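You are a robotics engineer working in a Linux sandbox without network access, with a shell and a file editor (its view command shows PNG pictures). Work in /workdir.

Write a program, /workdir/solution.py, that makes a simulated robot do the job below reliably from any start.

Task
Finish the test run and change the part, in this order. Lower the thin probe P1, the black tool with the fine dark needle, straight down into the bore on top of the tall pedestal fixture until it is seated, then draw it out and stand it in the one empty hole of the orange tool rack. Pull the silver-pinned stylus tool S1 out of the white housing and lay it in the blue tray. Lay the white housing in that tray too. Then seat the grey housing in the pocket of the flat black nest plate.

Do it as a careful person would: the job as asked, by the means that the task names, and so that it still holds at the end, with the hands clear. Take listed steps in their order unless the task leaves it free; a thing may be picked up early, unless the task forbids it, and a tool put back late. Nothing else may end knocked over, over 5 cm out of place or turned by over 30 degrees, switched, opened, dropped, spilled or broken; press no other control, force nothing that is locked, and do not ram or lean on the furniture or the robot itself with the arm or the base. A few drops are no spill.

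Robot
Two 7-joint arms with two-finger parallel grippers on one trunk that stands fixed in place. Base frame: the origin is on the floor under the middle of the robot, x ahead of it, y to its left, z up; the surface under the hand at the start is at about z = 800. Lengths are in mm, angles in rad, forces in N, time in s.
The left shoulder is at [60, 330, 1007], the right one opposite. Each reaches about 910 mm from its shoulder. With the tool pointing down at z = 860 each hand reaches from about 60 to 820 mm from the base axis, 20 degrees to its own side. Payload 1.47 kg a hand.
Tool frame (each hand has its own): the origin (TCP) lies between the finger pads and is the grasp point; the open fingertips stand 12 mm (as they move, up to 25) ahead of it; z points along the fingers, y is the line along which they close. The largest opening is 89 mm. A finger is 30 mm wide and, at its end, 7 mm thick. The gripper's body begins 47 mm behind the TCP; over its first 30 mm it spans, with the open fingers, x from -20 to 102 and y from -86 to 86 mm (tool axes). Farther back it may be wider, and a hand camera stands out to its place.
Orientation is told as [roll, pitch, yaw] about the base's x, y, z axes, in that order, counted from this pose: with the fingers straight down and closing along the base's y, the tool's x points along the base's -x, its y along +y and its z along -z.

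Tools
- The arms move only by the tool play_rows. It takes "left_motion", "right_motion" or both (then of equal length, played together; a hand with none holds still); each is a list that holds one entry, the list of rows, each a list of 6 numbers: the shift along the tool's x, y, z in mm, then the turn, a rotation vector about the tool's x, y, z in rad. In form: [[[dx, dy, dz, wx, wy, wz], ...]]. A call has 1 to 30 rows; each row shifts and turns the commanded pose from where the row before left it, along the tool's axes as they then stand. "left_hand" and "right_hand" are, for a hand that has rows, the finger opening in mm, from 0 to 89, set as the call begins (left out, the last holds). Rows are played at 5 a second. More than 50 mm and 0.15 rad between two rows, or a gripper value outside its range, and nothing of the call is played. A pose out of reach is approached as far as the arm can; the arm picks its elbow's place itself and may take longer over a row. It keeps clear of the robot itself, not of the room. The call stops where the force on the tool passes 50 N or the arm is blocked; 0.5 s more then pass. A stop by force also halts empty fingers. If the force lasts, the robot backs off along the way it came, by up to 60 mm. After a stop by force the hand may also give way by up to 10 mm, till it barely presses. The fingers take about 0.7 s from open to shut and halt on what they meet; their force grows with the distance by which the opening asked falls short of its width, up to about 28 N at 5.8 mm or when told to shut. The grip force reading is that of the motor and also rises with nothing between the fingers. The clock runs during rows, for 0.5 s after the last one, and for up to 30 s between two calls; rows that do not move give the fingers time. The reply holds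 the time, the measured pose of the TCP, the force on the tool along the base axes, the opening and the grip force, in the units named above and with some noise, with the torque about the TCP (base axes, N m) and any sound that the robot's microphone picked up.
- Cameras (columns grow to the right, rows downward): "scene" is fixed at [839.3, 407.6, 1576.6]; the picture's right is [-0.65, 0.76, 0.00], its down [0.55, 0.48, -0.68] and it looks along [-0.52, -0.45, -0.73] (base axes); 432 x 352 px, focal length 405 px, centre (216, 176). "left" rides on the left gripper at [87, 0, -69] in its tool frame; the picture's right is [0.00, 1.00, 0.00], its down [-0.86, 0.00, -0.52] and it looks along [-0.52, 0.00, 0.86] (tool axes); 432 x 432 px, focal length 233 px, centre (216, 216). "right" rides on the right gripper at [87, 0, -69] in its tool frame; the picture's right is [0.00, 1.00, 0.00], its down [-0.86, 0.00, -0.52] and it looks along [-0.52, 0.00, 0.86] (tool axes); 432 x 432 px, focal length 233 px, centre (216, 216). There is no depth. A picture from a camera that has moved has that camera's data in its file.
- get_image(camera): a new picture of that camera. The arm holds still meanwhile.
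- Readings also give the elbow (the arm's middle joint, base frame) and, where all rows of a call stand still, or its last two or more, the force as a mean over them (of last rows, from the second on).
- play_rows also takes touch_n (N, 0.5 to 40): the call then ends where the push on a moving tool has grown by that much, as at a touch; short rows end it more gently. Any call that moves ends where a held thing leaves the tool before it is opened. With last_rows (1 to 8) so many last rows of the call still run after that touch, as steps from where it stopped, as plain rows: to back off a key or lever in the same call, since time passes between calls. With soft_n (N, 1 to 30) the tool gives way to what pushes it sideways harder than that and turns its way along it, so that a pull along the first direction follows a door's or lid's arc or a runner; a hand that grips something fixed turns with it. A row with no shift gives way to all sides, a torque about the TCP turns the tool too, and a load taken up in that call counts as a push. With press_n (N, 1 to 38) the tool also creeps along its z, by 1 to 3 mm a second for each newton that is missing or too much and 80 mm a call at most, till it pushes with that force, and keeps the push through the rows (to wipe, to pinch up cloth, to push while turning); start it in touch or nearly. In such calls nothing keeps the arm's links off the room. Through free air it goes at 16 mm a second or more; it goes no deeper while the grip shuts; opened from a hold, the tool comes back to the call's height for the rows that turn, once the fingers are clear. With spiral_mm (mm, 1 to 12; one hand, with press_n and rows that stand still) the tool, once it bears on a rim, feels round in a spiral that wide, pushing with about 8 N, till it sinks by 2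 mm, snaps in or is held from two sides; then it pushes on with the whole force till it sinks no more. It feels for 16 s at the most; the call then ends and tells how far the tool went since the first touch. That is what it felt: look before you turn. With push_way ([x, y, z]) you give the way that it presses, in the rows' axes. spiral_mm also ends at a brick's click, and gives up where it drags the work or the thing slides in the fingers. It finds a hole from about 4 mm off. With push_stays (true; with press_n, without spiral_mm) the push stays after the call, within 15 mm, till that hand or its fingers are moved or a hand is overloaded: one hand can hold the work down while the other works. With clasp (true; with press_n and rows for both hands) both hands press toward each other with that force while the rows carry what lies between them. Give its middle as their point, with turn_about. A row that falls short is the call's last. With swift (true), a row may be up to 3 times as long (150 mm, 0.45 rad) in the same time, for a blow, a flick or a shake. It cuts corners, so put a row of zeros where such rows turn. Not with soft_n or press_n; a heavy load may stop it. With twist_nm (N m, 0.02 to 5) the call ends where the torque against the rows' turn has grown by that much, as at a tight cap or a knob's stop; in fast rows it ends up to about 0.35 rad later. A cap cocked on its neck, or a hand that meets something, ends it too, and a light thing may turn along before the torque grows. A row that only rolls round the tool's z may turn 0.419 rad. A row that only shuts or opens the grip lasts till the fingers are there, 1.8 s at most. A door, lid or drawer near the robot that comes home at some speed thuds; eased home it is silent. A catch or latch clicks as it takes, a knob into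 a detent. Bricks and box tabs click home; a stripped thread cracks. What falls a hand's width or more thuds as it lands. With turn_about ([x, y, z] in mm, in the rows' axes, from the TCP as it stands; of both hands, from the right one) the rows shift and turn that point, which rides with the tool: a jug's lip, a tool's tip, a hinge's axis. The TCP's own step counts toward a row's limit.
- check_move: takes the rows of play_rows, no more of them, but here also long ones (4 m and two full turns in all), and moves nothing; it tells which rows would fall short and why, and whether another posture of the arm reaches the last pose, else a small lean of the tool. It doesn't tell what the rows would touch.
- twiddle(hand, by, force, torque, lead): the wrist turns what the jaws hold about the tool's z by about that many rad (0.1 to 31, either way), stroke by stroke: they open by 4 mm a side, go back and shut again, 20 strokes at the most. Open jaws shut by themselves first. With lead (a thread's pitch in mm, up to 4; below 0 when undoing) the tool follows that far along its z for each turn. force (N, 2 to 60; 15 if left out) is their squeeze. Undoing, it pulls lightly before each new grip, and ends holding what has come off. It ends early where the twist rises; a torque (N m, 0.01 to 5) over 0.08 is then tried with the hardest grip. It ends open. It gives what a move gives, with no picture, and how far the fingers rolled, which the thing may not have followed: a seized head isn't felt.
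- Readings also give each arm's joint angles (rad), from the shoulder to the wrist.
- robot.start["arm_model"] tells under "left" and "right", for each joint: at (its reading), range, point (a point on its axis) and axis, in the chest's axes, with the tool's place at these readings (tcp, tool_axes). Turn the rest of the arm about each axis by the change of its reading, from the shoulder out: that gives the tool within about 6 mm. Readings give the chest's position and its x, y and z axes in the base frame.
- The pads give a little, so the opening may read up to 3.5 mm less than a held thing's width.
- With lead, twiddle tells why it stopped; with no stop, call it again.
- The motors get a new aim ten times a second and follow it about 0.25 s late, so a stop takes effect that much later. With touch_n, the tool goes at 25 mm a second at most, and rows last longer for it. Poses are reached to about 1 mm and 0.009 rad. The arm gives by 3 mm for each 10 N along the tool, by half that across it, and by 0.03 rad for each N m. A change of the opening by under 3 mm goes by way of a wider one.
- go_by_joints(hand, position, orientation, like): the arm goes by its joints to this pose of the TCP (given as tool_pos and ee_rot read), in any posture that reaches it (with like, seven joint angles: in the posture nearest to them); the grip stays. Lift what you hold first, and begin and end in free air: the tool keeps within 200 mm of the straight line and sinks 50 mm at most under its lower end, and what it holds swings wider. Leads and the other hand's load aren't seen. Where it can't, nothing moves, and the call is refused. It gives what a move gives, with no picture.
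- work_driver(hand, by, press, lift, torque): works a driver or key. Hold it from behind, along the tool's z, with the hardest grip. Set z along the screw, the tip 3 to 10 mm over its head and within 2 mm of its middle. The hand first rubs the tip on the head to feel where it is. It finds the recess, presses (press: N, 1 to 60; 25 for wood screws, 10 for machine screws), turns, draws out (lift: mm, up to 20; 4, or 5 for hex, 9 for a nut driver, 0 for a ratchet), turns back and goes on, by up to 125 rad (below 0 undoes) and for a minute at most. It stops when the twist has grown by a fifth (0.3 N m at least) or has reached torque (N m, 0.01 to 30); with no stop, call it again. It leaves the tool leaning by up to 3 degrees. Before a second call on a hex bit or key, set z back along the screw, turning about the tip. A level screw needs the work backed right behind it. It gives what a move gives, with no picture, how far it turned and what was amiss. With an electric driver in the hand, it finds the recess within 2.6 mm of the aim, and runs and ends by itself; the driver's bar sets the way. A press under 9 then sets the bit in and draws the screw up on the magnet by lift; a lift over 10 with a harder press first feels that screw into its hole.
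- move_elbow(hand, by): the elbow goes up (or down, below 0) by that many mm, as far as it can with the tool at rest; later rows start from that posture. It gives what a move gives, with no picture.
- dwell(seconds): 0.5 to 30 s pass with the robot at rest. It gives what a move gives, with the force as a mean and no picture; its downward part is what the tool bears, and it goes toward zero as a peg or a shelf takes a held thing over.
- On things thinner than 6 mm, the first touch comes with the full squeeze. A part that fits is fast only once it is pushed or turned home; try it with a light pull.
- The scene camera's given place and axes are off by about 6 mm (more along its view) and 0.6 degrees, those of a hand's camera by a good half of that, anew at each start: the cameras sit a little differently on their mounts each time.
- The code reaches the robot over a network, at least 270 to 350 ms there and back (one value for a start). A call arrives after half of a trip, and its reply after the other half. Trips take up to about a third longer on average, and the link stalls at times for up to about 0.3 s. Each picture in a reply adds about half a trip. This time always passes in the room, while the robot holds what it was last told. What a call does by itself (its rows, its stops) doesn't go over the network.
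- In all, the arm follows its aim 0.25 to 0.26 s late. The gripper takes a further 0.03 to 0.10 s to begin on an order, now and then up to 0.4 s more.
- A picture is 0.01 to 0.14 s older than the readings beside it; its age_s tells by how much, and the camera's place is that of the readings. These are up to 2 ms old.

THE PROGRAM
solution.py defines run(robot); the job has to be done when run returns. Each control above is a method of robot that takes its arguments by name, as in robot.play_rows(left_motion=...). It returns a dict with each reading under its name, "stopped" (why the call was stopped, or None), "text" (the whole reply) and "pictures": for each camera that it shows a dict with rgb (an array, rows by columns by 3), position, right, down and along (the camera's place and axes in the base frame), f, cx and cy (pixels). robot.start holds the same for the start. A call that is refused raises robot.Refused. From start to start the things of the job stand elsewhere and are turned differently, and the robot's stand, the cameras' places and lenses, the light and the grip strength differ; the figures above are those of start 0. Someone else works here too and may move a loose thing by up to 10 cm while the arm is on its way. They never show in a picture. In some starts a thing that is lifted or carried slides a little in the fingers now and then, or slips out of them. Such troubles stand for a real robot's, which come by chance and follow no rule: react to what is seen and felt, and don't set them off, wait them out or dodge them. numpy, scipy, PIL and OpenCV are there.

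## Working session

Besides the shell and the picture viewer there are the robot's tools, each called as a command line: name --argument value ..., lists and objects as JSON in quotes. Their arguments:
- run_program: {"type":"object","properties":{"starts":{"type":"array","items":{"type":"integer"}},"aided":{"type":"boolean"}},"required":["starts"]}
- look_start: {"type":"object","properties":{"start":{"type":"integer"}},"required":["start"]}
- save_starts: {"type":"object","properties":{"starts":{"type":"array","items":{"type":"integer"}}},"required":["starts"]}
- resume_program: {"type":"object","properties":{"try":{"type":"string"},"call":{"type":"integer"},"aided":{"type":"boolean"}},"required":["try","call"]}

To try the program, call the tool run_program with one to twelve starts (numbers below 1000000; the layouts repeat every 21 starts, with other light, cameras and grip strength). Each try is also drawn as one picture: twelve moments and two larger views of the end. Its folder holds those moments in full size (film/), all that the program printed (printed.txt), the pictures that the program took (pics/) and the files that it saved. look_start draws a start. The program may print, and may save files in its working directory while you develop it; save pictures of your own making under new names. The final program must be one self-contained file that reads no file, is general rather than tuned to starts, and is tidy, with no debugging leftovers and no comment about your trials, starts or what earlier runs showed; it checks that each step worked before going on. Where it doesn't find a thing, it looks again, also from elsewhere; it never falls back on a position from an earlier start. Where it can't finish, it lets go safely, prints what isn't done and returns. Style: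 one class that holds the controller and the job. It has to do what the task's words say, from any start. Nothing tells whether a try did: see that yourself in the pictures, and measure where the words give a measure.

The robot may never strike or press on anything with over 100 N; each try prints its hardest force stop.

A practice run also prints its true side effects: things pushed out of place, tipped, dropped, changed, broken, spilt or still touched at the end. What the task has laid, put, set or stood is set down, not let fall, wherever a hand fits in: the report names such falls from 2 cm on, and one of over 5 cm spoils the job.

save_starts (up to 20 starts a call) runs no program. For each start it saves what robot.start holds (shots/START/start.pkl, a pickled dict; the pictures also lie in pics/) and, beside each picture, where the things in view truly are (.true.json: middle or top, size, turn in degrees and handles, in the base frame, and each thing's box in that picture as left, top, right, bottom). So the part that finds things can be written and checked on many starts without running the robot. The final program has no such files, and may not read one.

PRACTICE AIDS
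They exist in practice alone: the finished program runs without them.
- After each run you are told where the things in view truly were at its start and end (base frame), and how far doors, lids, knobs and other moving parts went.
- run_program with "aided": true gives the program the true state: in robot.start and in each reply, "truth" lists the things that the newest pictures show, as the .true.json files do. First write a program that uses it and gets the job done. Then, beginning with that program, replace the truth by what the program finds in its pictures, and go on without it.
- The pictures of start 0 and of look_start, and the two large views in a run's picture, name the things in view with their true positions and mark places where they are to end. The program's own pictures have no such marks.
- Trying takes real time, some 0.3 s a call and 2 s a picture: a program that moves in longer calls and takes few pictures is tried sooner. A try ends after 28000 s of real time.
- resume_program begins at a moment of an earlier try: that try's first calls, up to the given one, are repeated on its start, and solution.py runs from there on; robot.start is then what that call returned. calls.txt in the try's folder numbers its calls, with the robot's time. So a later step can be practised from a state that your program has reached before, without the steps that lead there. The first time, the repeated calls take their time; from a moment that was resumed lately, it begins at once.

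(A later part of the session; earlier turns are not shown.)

run_program --starts '[264,265,266,267,268,269,270,271,272,273,274,275]'

```text
start 264: the program ran to its end; ended at 540 s after 300 calls; force stops 0; side effects: none; picture: runs/056_start264/film.png
truly, at the start (base frame, mm): thin probe tool middle [597.0, -33.0, 810.0], turned -164.0 degrees; pedestal fixture bore top [647.0, 41.0, 850.0], turned -90.0 degrees; left tool rack hole top [400.0, 204.0, 804.0], turned -90.0 degrees; stylus tool middle [689.0, -144.0, 843.0], turned -84.0 degrees; blue parts tray top [400.0, -230.0, 803.0], turned -90.0 degrees; reader housing middle [684.0, -127.0, 814.0], turned -90.0 degrees; reader housing middle [274.0, 26.0, 807.0], turned 15.0 degrees; nest plate pocket top [684.0, -127.0, 807.0], turned -90.0 degrees; thick probe tool middle [400.0, 149.0, 837.0], turned -90.0 degrees; stylus tool middle [400.0, 96.0, 838.0], turned -90.0 degrees; tool rack middle [400.0, 150.0, 820.0], turned -90.0 degrees; parts tray middle [400.0, -230.0, 807.0], turned -90.0 degrees; pedestal fixture middle [647.0, 41.0, 841.0], turned -90.0 degrees; key tool middle [700.0, 244.0, 850.0], turned -90.0 degrees
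truly, at the end (base frame, mm): thin probe tool middle [400.0, 204.0, 837.0], turned -45.0 degrees; pedestal fixture bore top [648.0, 41.0, 850.0], turned -90.0 degrees; left tool rack hole top [400.0, 204.0, 804.0], turned -90.0 degrees; stylus tool middle [401.0, -274.0, 814.0], turned 180.0 degrees; blue parts tray top [400.0, -230.0, 803.0], turned -90.0 degrees; reader housing middle [400.0, -193.0, 811.0], turned -90.0 degrees; reader housing middle [684.0, -127.0, 814.0], turned 90.0 degrees; nest plate pocket top [684.0, -127.0, 807.0], turned -90.0 degrees; memory card middle [268.0, -640.0, 820.0], turned -90.0 degrees; parts tray middle [400.0, -230.0, 807.0], turned -90.0 degrees; memory card middle [240.0, -640.0, 820.0], turned -90.0 degrees; memory card middle [212.0, -640.0, 820.0], turned -90.0 degrees; card stand middle [240.0, -640.0, 807.0], turned -90.0 degrees; thick probe tool middle [400.0, 149.0, 837.0], turned -90.0 degrees; hex peg middle [410.0, 715.0, 834.0], turned -90.0 degrees; check weight middle [260.0, 710.0, 835.0], turned -90.0 degrees
truly, parts that move: slotted core turns from 0 (shut) to 90 (open) degrees: 0 at the start, 0 to 0 on the way, 0 at the end
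The job is done.

start 265: the program ran to its end; ended at 718 s after 407 calls; force stops 0; side effects: none; picture: runs/056_start265/film.png
truly, at the start (base frame, mm): thin probe tool middle [597.0, 67.0, 810.0], turned -164.0 degrees; pedestal fixture bore top [647.0, 141.0, 850.0], turned -90.0 degrees; left tool rack hole top [400.0, 304.0, 804.0], turned -90.0 degrees; stylus tool middle [689.0, -44.0, 843.0], turned -84.0 degrees; blue parts tray top [400.0, -130.0, 803.0], turned -90.0 degrees; reader housing middle [684.0, -28.0, 814.0], turned -90.0 degrees; reader housing middle [374.0, 101.0, 807.0], turned -33.0 degrees; nest plate pocket top [684.0, -28.0, 807.0], turned -90.0 degrees; stylus tool middle [400.0, 196.0, 838.0], turned -90.0 degrees; thick probe tool middle [400.0, 249.0, 837.0], turned -90.0 degrees; tool rack middle [400.0, 250.0, 820.0], turned -90.0 degrees; parts tray middle [400.0, -130.0, 807.0], turned -90.0 degrees; pedestal fixture middle [647.0, 141.0, 841.0], turned -90.0 degrees; key tool middle [700.0, 344.0, 850.0], turned -90.0 degrees; nest plate middle [684.0, -28.0, 805.0], turned -90.0 degrees
truly, at the end (base frame, mm): thin probe tool middle [399.0, 303.0, 837.0], turned -45.0 degrees; pedestal fixture bore top [647.0, 142.0, 850.0], turned -90.0 degrees; left tool rack hole top [400.0, 304.0, 804.0], turned -90.0 degrees; stylus tool middle [400.0, -173.0, 814.0], turned 180.0 degrees; blue parts tray top [400.0, -130.0, 803.0], turned -90.0 degrees; reader housing middle [401.0, -92.0, 811.0], turned -90.0 degrees; reader housing middle [684.0, -26.0, 814.0], turned -90.0 degrees; nest plate pocket top [684.0, -27.0, 807.0], turned -90.0 degrees; thick probe tool middle [399.0, 250.0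, 837.0], turned -90.0 degrees; memory card middle [268.0, -540.0, 820.0], turned -90.0 degrees; memory card middle [240.0, -540.0, 820.0], turned -90.0 degrees; memory card middle [212.0, -540.0, 820.0], turned -90.0 degrees; card stand middle [240.0, -540.0, 807.0], turned -90.0 degrees; tool rack middle [400.0, 250.0, 820.0], turned -90.0 degrees; stylus tool middle [400.0, 196.0, 838.0], turned -90.0 degrees; first block dowel pin middle [290.0, -650.0, 825.0], slid to 0.0 (shut 0.0, open 12.0)
truly, parts that move: slotted core turns from 0 (shut) to 90 (open) degrees: 0 at the start, 0 to 0 on the way, 0 at the end; first block dowel pin slides from 0 (shut) to 12 (open) mm: 0 at the start, 0 to 0 on the way, 0 at the end
While standing P1 in the rack: the probe slipped out of the fingers
While standing P1 in the rack: the probe slipped out of the fingers
While seating the grey housing in the nest plate: the grey housing slipped out of the fingers
The job is done.

start 266: the program ran to its end; ended at 897 s after 514 calls; force stops 0; side effects: none; picture: runs/056_start266/film.png
truly, at the start (base frame, mm): thin probe tool middle [597.0, -33.0, 810.0], turned -164.0 degrees; pedestal fixture bore top [647.0, 41.0, 850.0], turned -90.0 degrees; left tool rack hole top [400.0, 204.0, 804.0], turned -90.0 degrees; stylus tool middle [689.0, -144.0, 843.0], turned -84.0 degrees; blue parts tray top [400.0, -230.0, 803.0], turned -90.0 degrees; reader housing middle [684.0, -128.0, 814.0], turned -90.0 degrees; reader housing middle [233.0, 85.0, 807.0], turned -70.0 degrees; nest plate pocket top [684.0, -128.0, 807.0], turned -90.0 degrees; thick probe tool middle [400.0, 149.0, 837.0], turned -90.0 degrees; stylus tool middle [400.0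, 96.0, 838.0], turned -90.0 degrees; tool rack middle [400.0, 150.0, 820.0], turned -90.0 degrees; parts tray middle [400.0, -230.0, 807.0], turned -90.0 degrees; pedestal fixture middle [647.0, 41.0, 841.0], turned -90.0 degrees; key tool middle [700.0, 244.0, 850.0], turned -90.0 degrees
truly, at the end (base frame, mm): thin probe tool middle [399.0, 204.0, 837.0], turned -44.0 degrees; pedestal fixture bore top [646.0, 42.0, 850.0], turned -90.0 degrees; left tool rack hole top [400.0, 204.0, 804.0], turned -90.0 degrees; stylus tool middle [400.0, -271.0, 814.0], turned 1.0 degrees; blue parts tray top [400.0, -230.0, 803.0], turned -90.0 degrees; reader housing middle [399.0, -193.0, 811.0], turned -90.0 degrees; reader housing middle [685.0, -127.0, 814.0], turned -90.0 degrees; nest plate pocket top [684.0, -128.0, 807.0], turned -90.0 degrees; memory card middle [268.0, -640.0, 820.0], turned -90.0 degrees; parts tray middle [400.0, -230.0, 807.0], turned -90.0 degrees; memory card middle [240.0, -640.0, 820.0], turned -90.0 degrees; memory card middle [212.0, -640.0, 820.0], turned -90.0 degrees; card stand middle [240.0, -640.0, 807.0], turned -90.0 degrees; thick probe tool middle [400.0, 149.0, 837.0], turned -90.0 degrees; tool rack middle [400.0, 150.0, 820.0], turned -90.0 degrees; stylus tool middle [400.0, 96.0, 838.0], turned -90.0 degrees
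truly, parts that move: slotted core turns from 0 (shut) to 90 (open) degrees: 0 at the start, 0 to 0 on the way, 0 at the end
While seating probe P1 in the pedestal's bore: the probe is not in the right hand
While seating probe P1 in the pedestal's bore: the probe slipped out of the fingers
While seating probe P1 in the pedestal's bore: the probe's needle is not seen
While seating probe P1 in the pedestal's bore: the probe slipped out of the fingers
While laying stylus S1 in the tray: the stylus slipped out of the fingers
The job is done.

start 267: the program ran to its end; ended at 525 s after 305 calls; force stops 0; side effects: none; picture: runs/056_start267/film.png
truly, at the start (base frame, mm): thin probe tool middle [597.0, 67.0, 810.0], turned -164.0 degrees; pedestal fixture bore top [647.0, 141.0, 850.0], turned -90.0 degrees; left tool rack hole top [400.0, 304.0, 804.0], turned -90.0 degrees; stylus tool middle [689.0, -44.0, 843.0], turned -84.0 degrees; blue parts tray top [400.0, -130.0, 803.0], turned -90.0 degrees; reader housing middle [684.0, -28.0, 814.0], turned -90.0 degrees; reader housing middle [272.0, 131.0, 807.0], turned -143.0 degrees; nest plate pocket top [684.0, -28.0, 807.0], turned -90.0 degrees; stylus tool middle [400.0, 196.0, 838.0], turned -90.0 degrees; parts tray middle [400.0, -130.0, 807.0], turned -90.0 degrees; thick probe tool middle [400.0, 249.0, 837.0], turned -90.0 degrees; tool rack middle [400.0, 250.0, 820.0], turned -90.0 degrees; nest plate middle [684.0, -28.0, 805.0], turned -90.0 degrees; pedestal fixture middle [647.0, 141.0, 841.0], turned -90.0 degrees
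truly, at the end (base frame, mm): thin probe tool middle [402.0, 303.0, 837.0], turned -45.0 degrees; pedestal fixture bore top [647.0, 141.0, 850.0], turned -90.0 degrees; left tool rack hole top [401.0, 304.0, 804.0], turned -90.0 degrees; stylus tool middle [400.0, -176.0, 814.0], turned 177.0 degrees; blue parts tray top [400.0, -130.0, 803.0], turned -90.0 degrees; reader housing middle [400.0, -93.0, 811.0], turned -90.0 degrees; reader housing middle [684.0, -27.0, 814.0], turned -90.0 degrees; nest plate pocket top [684.0, -28.0, 807.0], turned -90.0 degrees; memory card middle [268.0, -540.0, 820.0], turned -90.0 degrees; thick probe tool middle [401.0, 249.0, 837.0], turned -90.0 degrees; memory card middle [240.0, -540.0, 820.0], turned -90.0 degrees; memory card middle [212.0, -540.0, 820.0], turned -90.0 degrees; card stand middle [240.0, -540.0, 807.0], turned -90.0 degrees; tool rack middle [401.0, 250.0, 820.0], turned -90.0 degrees; stylus tool middle [400.0, 196.0, 838.0], turned -90.0 degrees; first block dowel pin middle [290.0, -650.0, 825.0], slid to 0.0 (shut 0.0, open 12.0)
truly, parts that move: slotted core turns from 0 (shut) to 90 (open) degrees: 0 at the start, 0 to 0 on the way, 0 at the end; first block dowel pin slides from 0 (shut) to 12 (open) mm: 0 at the start, 0 to 0 on the way, 0 at the end
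While seating the grey housing in the nest plate: the grey housing is not in the right hand
The job is done.

start 268: the program ran to its end; ended at 535 s after 310 calls; force stops 0; side effects: none; picture: runs/056_start268/film.png
truly, at the start (base frame, mm): thin probe tool middle [597.0, -33.0, 810.0], turned -164.0 degrees; pedestal fixture bore top [647.0, 41.0, 850.0], turned -90.0 degrees; left tool rack hole top [400.0, 204.0, 804.0], turned -90.0 degrees; stylus tool middle [689.0, -144.0, 843.0], turned -84.0 degrees; blue parts tray top [400.0, -230.0, 803.0], turned -90.0 degrees; reader housing middle [684.0, -128.0, 814.0], turned -90.0 degrees; reader housing middle [296.0, 140.0, 807.0], turned 23.0 degrees; nest plate pocket top [684.0, -128.0, 807.0], turned -90.0 degrees; stylus tool middle [400.0, 96.0, 838.0], turned -90.0 degrees; thick probe tool middle [400.0, 149.0, 837.0], turned -90.0 degrees; tool rack middle [400.0, 150.0, 820.0], turned -90.0 degrees; parts tray middle [400.0, -230.0, 807.0], turned -90.0 degrees; pedestal fixture middle [647.0, 41.0, 841.0], turned -90.0 degrees; key tool middle [700.0, 244.0, 850.0], turned -90.0 degrees; nest plate middle [684.0, -128.0, 805.0], turned -90.0 degrees
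truly, at the end (base frame, mm): thin probe tool middle [400.0, 203.0, 837.0], turned -45.0 degrees; pedestal fixture bore top [646.0, 41.0, 850.0], turned -90.0 degrees; left tool rack hole top [400.0, 204.0, 804.0], turned -90.0 degrees; stylus tool middle [400.0, -186.0, 814.0], turned 0.0 degrees; blue parts tray top [400.0, -230.0, 803.0], turned -90.0 degrees; reader housing middle [400.0, -267.0, 811.0], turned -90.0 degrees; reader housing middle [684.0, -127.0, 814.0], turned 90.0 degrees; nest plate pocket top [684.0, -128.0, 807.0], turned -90.0 degrees; memory card middle [268.0, -640.0, 820.0], turned -90.0 degrees; parts tray middle [400.0, -230.0, 807.0], turned -90.0 degrees; memory card middle [240.0, -640.0, 820.0], turned -90.0 degrees; memory card middle [212.0, -640.0, 820.0], turned -90.0 degrees; card stand middle [240.0, -640.0, 807.0], turned -90.0 degrees; thick probe tool middle [400.0, 149.0, 837.0], turned -90.0 degrees; tool rack middle [400.0, 150.0, 820.0], turned -90.0 degrees; stylus tool middle [400.0, 96.0, 838.0], turned -90.0 degrees
truly, parts that move: slotted core turns from 0 (shut) to 90 (open) degrees: 0 at the start, 0 to 0 on the way, 0 at the end
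While seating probe P1 in the pedestal's bore: the probe slipped out of the fingers
The job is done.

start 269: the program ran to its end; ended at 682 s after 369 calls; force stops 0; side effects: none; picture: runs/056_start269/film.png
truly, at the start (base frame, mm): thin probe tool middle [597.0, 17.0, 810.0], turned -164.0 degrees; pedestal fixture bore top [647.0, 91.0, 850.0], turned -90.0 degrees; left tool rack hole top [400.0, 254.0, 804.0], turned -90.0 degrees; stylus tool middle [689.0, -94.0, 843.0], turned -84.0 degrees; blue parts tray top [400.0, -180.0, 803.0], turned -90.0 degrees; reader housing middle [684.0, -78.0, 814.0], turned -90.0 degrees; reader housing middle [207.0, 109.0, 807.0], turned -129.0 degrees; nest plate pocket top [684.0, -78.0, 807.0], turned -90.0 degrees; parts tray middle [400.0, -180.0, 807.0], turned -90.0 degrees; stylus tool middle [400.0, 146.0, 838.0], turned -90.0 degrees; thick probe tool middle [400.0, 199.0, 837.0], turned -90.0 degrees; tool rack middle [400.0, 200.0, 820.0], turned -90.0 degrees; nest plate middle [684.0, -78.0, 805.0], turned -90.0 degrees; pedestal fixture middle [647.0, 91.0, 841.0], turned -90.0 degrees
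truly, at the end (base frame, mm): thin probe tool middle [400.0, 254.0, 837.0], turned 135.0 degrees; pedestal fixture bore top [646.0, 92.0, 850.0], turned -90.0 degrees; left tool rack hole top [400.0, 254.0, 804.0], turned -90.0 degrees; stylus tool middle [400.0, -223.0, 814.0], turned -180.0 degrees; blue parts tray top [400.0, -180.0, 803.0], turned -90.0 degrees; reader housing middle [400.0, -143.0, 811.0], turned -90.0 degrees; reader housing middle [685.0, -78.0, 814.0], turned -90.0 degrees; nest plate pocket top [685.0, -78.0, 807.0], turned -90.0 degrees; memory card middle [268.0, -590.0, 820.0], turned -90.0 degrees; memory card middle [240.0, -590.0, 820.0], turned -90.0 degrees; thick probe tool middle [400.0, 199.0, 837.0], turned -90.0 degrees; memory card middle [212.0, -590.0, 820.0], turned -90.0 degrees; card stand middle [240.0, -590.0, 807.0], turned -90.0 degrees; tool rack middle [400.0, 200.0, 820.0], turned -90.0 degrees; stylus tool middle [400.0, 146.0, 838.0], turned -90.0 degrees; first block dowel pin middle [290.0, -700.0, 825.0], slid to 0.0 (shut 0.0, open 12.0)
truly, parts that move: slotted core turns from 0 (shut) to 90 (open) degrees: 0 at the start, 0 to 0 on the way, 0 at the end; scale power key slides from 0 (shut) to 1 (open) mm: -0 at the start, -0 to -0 on the way, -0 at the end; first block dowel pin slides from 0 (shut) to 12 (open) mm: 0 at the start, 0 to 0 on the way, 0 at the end
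While seating probe P1 in the pedestal's bore: the probe slipped out of the fingers
While seating probe P1 in the pedestal's bore: the probe slipped out of the fingers
The job is done.

start 270: the program ran to its end; ended at 495 s after 272 calls; force stops 0; side effects: none; picture: runs/056_start270/film.png
truly, at the start (base frame, mm): thin probe tool middle [597.0, 67.0, 810.0], turned -164.0 degrees; pedestal fixture bore top [647.0, 141.0, 850.0], turned -90.0 degrees; left tool rack hole top [400.0, 304.0, 804.0], turned -90.0 degrees; stylus tool middle [689.0, -44.0, 843.0], turned -84.0 degrees; blue parts tray top [400.0, -130.0, 803.0], turned -90.0 degrees; reader housing middle [684.0, -28.0, 814.0], turned -90.0 degrees; reader housing middle [198.0, 93.0, 807.0], turned 32.0 degrees; nest plate pocket top [684.0, -28.0, 807.0], turned -90.0 degrees; stylus tool middle [400.0, 196.0, 838.0], turned -90.0 degrees; thick probe tool middle [400.0, 249.0, 837.0], turned -90.0 degrees; parts tray middle [400.0, -130.0, 807.0], turned -90.0 degrees; tool rack middle [400.0, 250.0, 820.0], turned -90.0 degrees
truly, at the end (base frame, mm): thin probe tool middle [400.0, 303.0, 837.0], turned -45.0 degrees; pedestal fixture bore top [647.0, 141.0, 850.0], turned -90.0 degrees; left tool rack hole top [400.0, 304.0, 804.0], turned -90.0 degrees; stylus tool middle [400.0, -174.0, 814.0], turned 180.0 degrees; blue parts tray top [400.0, -130.0, 803.0], turned -90.0 degrees; reader housing middle [400.0, -93.0, 811.0], turned -90.0 degrees; reader housing middle [684.0, -28.0, 814.0], turned 89.0 degrees; nest plate pocket top [684.0, -28.0, 807.0], turned -90.0 degrees; thick probe tool middle [400.0, 249.0, 837.0], turned -90.0 degrees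; memory card middle [268.0, -540.0, 820.0], turned -90.0 degrees; memory card middle [240.0, -540.0, 820.0], turned -90.0 degrees; memory card middle [212.0, -540.0, 820.0], turned -90.0 degrees; card stand middle [240.0, -540.0, 807.0], turned -90.0 degrees; tool rack middle [400.0, 250.0, 820.0], turned -90.0 degrees; stylus tool middle [400.0, 196.0, 838.0], turned -90.0 degrees; first block dowel pin middle [290.0, -650.0, 825.0], slid to 0.0 (shut 0.0, open 12.0)
truly, parts that move: slotted core turns from 0 (shut) to 90 (open) degrees: 0 at the start, 0 to 0 on the way, 0 at the end; first block dowel pin slides from 0 (shut) to 12 (open) mm: 0 at the start, 0 to 0 on the way, 0 at the end
The job is done.

start 271: the program ran to its end; ended at 542 s after 295 calls; force stops 0; side effects: none; picture: runs/056_start271/film.png
truly, at the start (base frame, mm): thin probe tool middle [647.0, -33.0, 810.0], turned -164.0 degrees; pedestal fixture bore top [697.0, 41.0, 850.0], turned -90.0 degrees; left tool rack hole top [450.0, 204.0, 804.0], turned -90.0 degrees; stylus tool middle [739.0, -144.0, 843.0], turned -84.0 degrees; blue parts tray top [450.0, -230.0, 803.0], turned -90.0 degrees; reader housing middle [734.0, -128.0, 814.0], turned -90.0 degrees; reader housing middle [255.0, -213.0, 807.0], turned -158.0 degrees; nest plate pocket top [734.0, -128.0, 807.0], turned -90.0 degrees; stylus tool middle [450.0, 96.0, 838.0], turned -90.0 degrees; thick probe tool middle [450.0, 149.0, 837.0], turned -90.0 degrees; tool rack middle [450.0, 150.0, 820.0], turned -90.0 degrees; parts tray middle [450.0, -230.0, 807.0], turned -90.0 degrees; pedestal fixture middle [697.0, 41.0, 841.0], turned -90.0 degrees
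truly, at the end (base frame, mm): thin probe tool middle [450.0, 205.0, 837.0], turned -45.0 degrees; pedestal fixture bore top [696.0, 41.0, 850.0], turned -90.0 degrees; left tool rack hole top [450.0, 204.0, 804.0], turned -90.0 degrees; stylus tool middle [452.0, -274.0, 814.0], turned 178.0 degrees; blue parts tray top [450.0, -230.0, 803.0], turned -90.0 degrees; reader housing middle [451.0, -194.0, 811.0], turned -90.0 degrees; reader housing middle [736.0, -127.0, 814.0], turned -90.0 degrees; nest plate pocket top [735.0, -127.0, 807.0], turned -90.0 degrees; memory card middle [318.0, -640.0, 820.0], turned -90.0 degrees; memory card middle [290.0, -640.0, 820.0], turned -90.0 degrees; memory card middle [262.0, -640.0, 820.0], turned -90.0 degrees; card stand middle [290.0, -640.0, 807.0], turned -90.0 degrees; parts tray middle [450.0, -230.0, 807.0], turned -90.0 degrees; thick probe tool middle [450.0, 149.0, 837.0], turned -90.0 degrees; check weight middle [310.0, 710.0, 835.0], turned -90.0 degrees; hex peg middle [460.0, 715.0, 834.0], turned -90.0 degrees
truly, parts that move: slotted core turns from 0 (shut) to 90 (open) degrees: 0 at the start, 0 to 0 on the way, 0 at the end
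The job is done.

start 272: the program ran to its end; ended at 512 s after 271 calls; force stops 0; side effects: none; picture: runs/056_start272/film.png
truly, at the start (base frame, mm): thin probe tool middle [597.0, -33.0, 810.0], turned -164.0 degrees; pedestal fixture bore top [647.0, 41.0, 850.0], turned -90.0 degrees; left tool rack hole top [400.0, 204.0, 804.0], turned -90.0 degrees; stylus tool middle [689.0, -144.0, 843.0], turned -84.0 degrees; blue parts tray top [400.0, -230.0, 803.0], turned -90.0 degrees; reader housing middle [684.0, -128.0, 814.0], turned -90.0 degrees; reader housing middle [428.0, -90.0, 807.0], turned -161.0 degrees; nest plate pocket top [684.0, -128.0, 807.0], turned -90.0 degrees; thick probe tool middle [400.0, 149.0, 837.0], turned -90.0 degrees; stylus tool middle [400.0, 96.0, 838.0], turned -90.0 degrees; tool rack middle [400.0, 150.0, 820.0], turned -90.0 degrees; parts tray middle [400.0, -230.0, 807.0], turned -90.0 degrees; pedestal fixture middle [647.0, 41.0, 841.0], turned -90.0 degrees; key tool middle [700.0, 244.0, 850.0], turned -90.0 degrees; rotary fixture middle [700.0, 234.0, 820.0], turned -90.0 degrees
truly, at the end (base frame, mm): thin probe tool middle [400.0, 204.0, 837.0], turned -45.0 degrees; pedestal fixture bore top [646.0, 41.0, 850.0], turned -90.0 degrees; left tool rack hole top [400.0, 204.0, 804.0], turned -90.0 degrees; stylus tool middle [400.0, -187.0, 814.0], turned 0.0 degrees; blue parts tray top [400.0, -230.0, 803.0], turned -90.0 degrees; reader housing middle [401.0, -267.0, 811.0], turned -90.0 degrees; reader housing middle [684.0, -127.0, 814.0], turned -90.0 degrees; nest plate pocket top [684.0, -128.0, 807.0], turned -90.0 degrees; memory card middle [268.0, -640.0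, 820.0], turned -90.0 degrees; parts tray middle [400.0, -230.0, 807.0], turned -90.0 degrees; memory card middle [240.0, -640.0, 820.0], turned -90.0 degrees; memory card middle [212.0, -640.0, 820.0], turned -90.0 degrees; card stand middle [240.0, -640.0, 807.0], turned -90.0 degrees; thick probe tool middle [400.0, 149.0, 837.0], turned -90.0 degrees; tool rack middle [400.0, 150.0, 820.0], turned -90.0 degrees; stylus tool middle [400.0, 96.0, 838.0], turned -90.0 degrees
truly, parts that move: slotted core turns from 0 (shut) to 90 (open) degrees: 0 at the start, 0 to 0 on the way, 0 at the end
The job is done.

start 273: the program ran to its end; ended at 756 s after 408 calls; force stops 0; side effects: none; picture: runs/056_start273/film.png
truly, at the start (base frame, mm): thin probe tool middle [597.0, 17.0, 810.0], turned -164.0 degrees; pedestal fixture bore top [647.0, 91.0, 850.0], turned -90.0 degrees; left tool rack hole top [400.0, 254.0, 804.0], turned -90.0 degrees; stylus tool middle [689.0, -94.0, 843.0], turned -84.0 degrees; blue parts tray top [400.0, -180.0, 803.0], turned -90.0 degrees; reader housing middle [684.0, -78.0, 814.0], turned -90.0 degrees; reader housing middle [299.0, 135.0, 807.0], turned 172.0 degrees; nest plate pocket top [684.0, -78.0, 807.0], turned -90.0 degrees; stylus tool middle [400.0, 146.0, 838.0], turned -90.0 degrees; thick probe tool middle [400.0, 199.0, 837.0], turned -90.0 degrees; parts tray middle [400.0, -180.0, 807.0], turned -90.0 degrees; tool rack middle [400.0, 200.0, 820.0], turned -90.0 degrees; pedestal fixture middle [647.0, 91.0, 841.0], turned -90.0 degrees; nest plate middle [684.0, -78.0, 805.0], turned -90.0 degrees; key tool middle [700.0, 294.0, 850.0], turned -90.0 degrees
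truly, at the end (base frame, mm): thin probe tool middle [400.0, 253.0, 837.0], turned -45.0 degrees; pedestal fixture bore top [647.0, 92.0, 850.0], turned -90.0 degrees; left tool rack hole top [400.0, 254.0, 804.0], turned -90.0 degrees; stylus tool middle [401.0, -224.0, 814.0], turned 180.0 degrees; blue parts tray top [400.0, -180.0, 803.0], turned -90.0 degrees; reader housing middle [401.0, -142.0, 811.0], turned -90.0 degrees; reader housing middle [684.0, -78.0, 814.0], turned 90.0 degrees; nest plate pocket top [684.0, -78.0, 807.0], turned -90.0 degrees; memory card middle [268.0, -590.0, 820.0], turned -90.0 degrees; memory card middle [240.0, -590.0, 820.0], turned -90.0 degrees; thick probe tool middle [400.0, 199.0, 837.0], turned -90.0 degrees; memory card middle [212.0, -590.0, 820.0], turned -90.0 degrees; card stand middle [240.0, -590.0, 807.0], turned -90.0 degrees; tool rack middle [400.0, 200.0, 820.0], turned -90.0 degrees; stylus tool middle [400.0, 146.0, 838.0], turned -90.0 degrees; first block dowel pin middle [290.0, -700.0, 825.0], slid to 0.0 (shut 0.0, open 12.0)
truly, parts that move: slotted core turns from 0 (shut) to 90 (open) degrees: 0 at the start, 0 to 0 on the way, 0 at the end; first block dowel pin slides from 0 (shut) to 12 (open) mm: 0 at the start, 0 to 0 on the way, 0 at the end
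While seating probe P1 in the pedestal's bore: the probe slipped out of the fingers
While seating probe P1 in the pedestal's bore: the probe slipped out of the fingers
While seating probe P1 in the pedestal's bore: the probe slipped out of the fingers
The job is done.

start 274: the program ran to its end; ended at 503 s after 289 calls; force stops 0; side effects: none; picture: runs/056_start274/film.png
truly, at the start (base frame, mm): thin probe tool middle [647.0, 17.0, 810.0], turned -164.0 degrees; pedestal fixture bore top [697.0, 91.0, 850.0], turned -90.0 degrees; left tool rack hole top [450.0, 254.0, 804.0], turned -90.0 degrees; stylus tool middle [739.0, -94.0, 843.0], turned -84.0 degrees; blue parts tray top [450.0, -180.0, 803.0], turned -90.0 degrees; reader housing middle [734.0, -78.0, 814.0], turned -90.0 degrees; reader housing middle [350.0, 183.0, 807.0], turned -148.0 degrees; nest plate pocket top [734.0, -78.0, 807.0], turned -90.0 degrees; stylus tool middle [450.0, 146.0, 838.0], turned -90.0 degrees; thick probe tool middle [450.0, 199.0, 837.0], turned -90.0 degrees; tool rack middle [450.0, 200.0, 820.0], turned -90.0 degrees; parts tray middle [450.0, -180.0, 807.0], turned -90.0 degrees; pedestal fixture middle [697.0, 91.0, 841.0], turned -90.0 degrees
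truly, at the end (base frame, mm): thin probe tool middle [449.0, 254.0, 837.0], turned -45.0 degrees; pedestal fixture bore top [698.0, 92.0, 850.0], turned -90.0 degrees; left tool rack hole top [450.0, 254.0, 804.0], turned -90.0 degrees; stylus tool middle [450.0, -222.0, 814.0], turned -180.0 degrees; blue parts tray top [451.0, -180.0, 803.0], turned -90.0 degrees; reader housing middle [451.0, -143.0, 811.0], turned -90.0 degrees; reader housing middle [735.0, -78.0, 814.0], turned -90.0 degrees; nest plate pocket top [735.0, -78.0, 807.0], turned -90.0 degrees; memory card middle [318.0, -590.0, 820.0], turned -90.0 degrees; memory card middle [290.0, -590.0, 820.0], turned -90.0 degrees; memory card middle [262.0, -590.0, 820.0], turned -90.0 degrees; card stand middle [290.0, -590.0, 807.0], turned -90.0 degrees; thick probe tool middle [450.0, 199.0, 837.0], turned -90.0 degrees; tool rack middle [450.0, 200.0, 820.0], turned -90.0 degrees; first block dowel pin middle [340.0, -700.0, 825.0], slid to 0.0 (shut 0.0, open 12.0); stylus tool middle [450.0, 146.0, 838.0], turned -90.0 degrees
truly, parts that move: slotted core turns from 0 (shut) to 90 (open) degrees: 0 at the start, 0 to 0 on the way, 0 at the end; scale power key slides from 0 (shut) to 1 (open) mm: -0 at the start, -0 to -0 on the way, -0 at the end; first block dowel pin slides from 0 (shut) to 12 (open) mm: 0 at the start, 0 to 0 on the way, 0 at the end
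The job is done.

start 275: the program ran to its end; ended at 682 s after 416 calls; force stops 0; side effects: none; picture: runs/056_start275/film.png
truly, at the start (base frame, mm): thin probe tool middle [647.0, 67.0, 810.0], turned -164.0 degrees; pedestal fixture bore top [697.0, 141.0, 850.0], turned -90.0 degrees; left tool rack hole top [450.0, 304.0, 804.0], turned -90.0 degrees; stylus tool middle [739.0, -44.0, 843.0], turned -84.0 degrees; blue parts tray top [450.0, -130.0, 803.0], turned -90.0 degrees; reader housing middle [734.0, -28.0, 814.0], turned -90.0 degrees; reader housing middle [254.0, 164.0, 807.0], turned 134.0 degrees; nest plate pocket top [734.0, -28.0, 807.0], turned -90.0 degrees; stylus tool middle [450.0, 196.0, 838.0], turned -90.0 degrees; thick probe tool middle [450.0, 249.0, 837.0], turned -90.0 degrees; tool rack middle [450.0, 250.0, 820.0], turned -90.0 degrees; parts tray middle [450.0, -130.0, 807.0], turned -90.0 degrees; pedestal fixture middle [697.0, 141.0, 841.0], turned -90.0 degrees; key tool middle [750.0, 344.0, 850.0], turned -90.0 degrees
truly, at the end (base frame, mm): thin probe tool middle [450.0, 304.0, 837.0], turned 135.0 degrees; pedestal fixture bore top [697.0, 142.0, 850.0], turned -90.0 degrees; left tool rack hole top [450.0, 304.0, 804.0], turned -90.0 degrees; stylus tool middle [450.0, -174.0, 814.0], turned 180.0 degrees; blue parts tray top [450.0, -130.0, 803.0], turned -90.0 degrees; reader housing middle [450.0, -92.0, 811.0], turned -89.0 degrees; reader housing middle [735.0, -26.0, 814.0], turned 90.0 degrees; nest plate pocket top [734.0, -27.0, 807.0], turned -90.0 degrees; memory card middle [318.0, -540.0, 820.0], turned -90.0 degrees; memory card middle [290.0, -540.0, 820.0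], turned -90.0 degrees; memory card middle [262.0, -540.0, 820.0], turned -90.0 degrees; card stand middle [290.0, -540.0, 807.0], turned -90.0 degrees; thick probe tool middle [450.0, 249.0, 837.0], turned -90.0 degrees; first block dowel pin middle [340.0, -650.0, 825.0], slid to 0.0 (shut 0.0, open 12.0); tool rack middle [450.0, 250.0, 820.0], turned -90.0 degrees; stylus tool middle [450.0, 196.0, 838.0], turned -90.0 degrees
truly, parts that move: slotted core turns from 0 (shut) to 90 (open) degrees: 0 at the start, 0 to 0 on the way, 0 at the end; scale power key slides from 0 (shut) to 1 (open) mm: -0 at the start, -0 to -0 on the way, -0 at the end; first block dowel pin slides from 0 (shut) to 12 (open) mm: 0 at the start, 0 to 0 on the way, 0 at the end
While seating probe P1 in the pedestal's bore: the probe has slid and hangs by its needle
While seating the grey housing in the nest plate: the grey housing slipped out of the fingers
While seating the grey housing in the nest plate: the grey housing slipped out of the fingers
The job is done.
```

View /workdir/runs/056_start266/film.png

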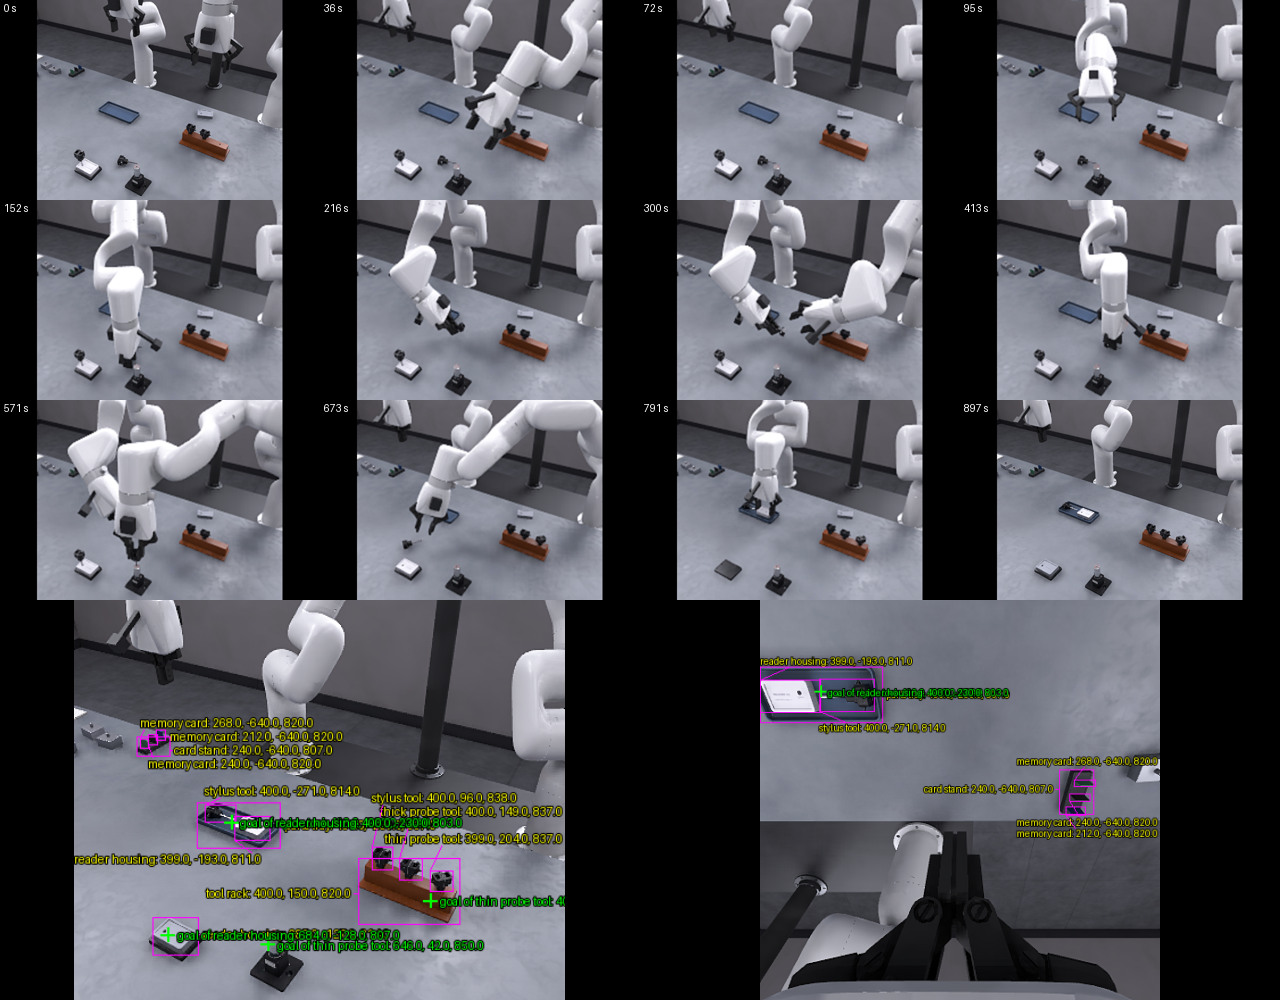

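```bash
cd /workdir; md5sum solution.py runs/056_start266/solution.py; grep -c "slipped out" runs/056_*/printed.txt | tr '\n' ' '; echo; grep -n "open(\|pickle\|truth\|^class \|^def run" solution.py; grep -n "#" solution.py | cut -c1-130
```

```text
7836fc974eadc47c52f3374a988cdab4  solution.py
7836fc974eadc47c52f3374a988cdab4  runs/056_start266/solution.py
runs/056_start264/printed.txt:0 runs/056_start265/printed.txt:3 runs/056_start266/printed.txt:3 runs/056_start267/printed.txt:0 runs/056_start268/printed.txt:1 runs/056_start269/printed.txt:2 runs/056_start270/printed.txt:0 runs/056_start271/printed.txt:0 runs/056_start272/printed.txt:0 runs/056_start273/printed.txt:3 runs/056_start274/printed.txt:0 runs/056_start275/printed.txt:2 
255:class Job:
1321:def run(robot):
196:CAMERA_SPREAD = (3, 3, 3, 0.35, 0.35, 0.35, 2)  # how far its place, axes and focal length (%) tend to be off
216:# How far over the mouth of each hole a tool's cones are when it stands in that hole.
232:# How a thing shows in a picture: the parts that stand out and the tone in which they do, the step
233:# of that tone at their outline, its least value inside, and the quality that counts as a match.
249:# A way to take a thing: the hand, the grasp, the opening before and the opening asked for
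250:# when gripping, and the width of the thing between the fingers.
272:        self.things = {}  # the poses of the things at rest
273:        self.held = {}  # each hand's load
274:        self.lost = {}  # the last poses of things that must be found again
275:        self.failed_poses = []  # hand poses tried since the last good grip
276:        self.misses = 0  # grips that failed in a row
280:    # ---- The arms' geometry
368:    # ---- Moving
473:    # ---- Seeing
621:    # ---- Finding things
806:    # ---- Taking and putting
1070:    # ---- The probe
1157:    # ---- The steps of the job
```

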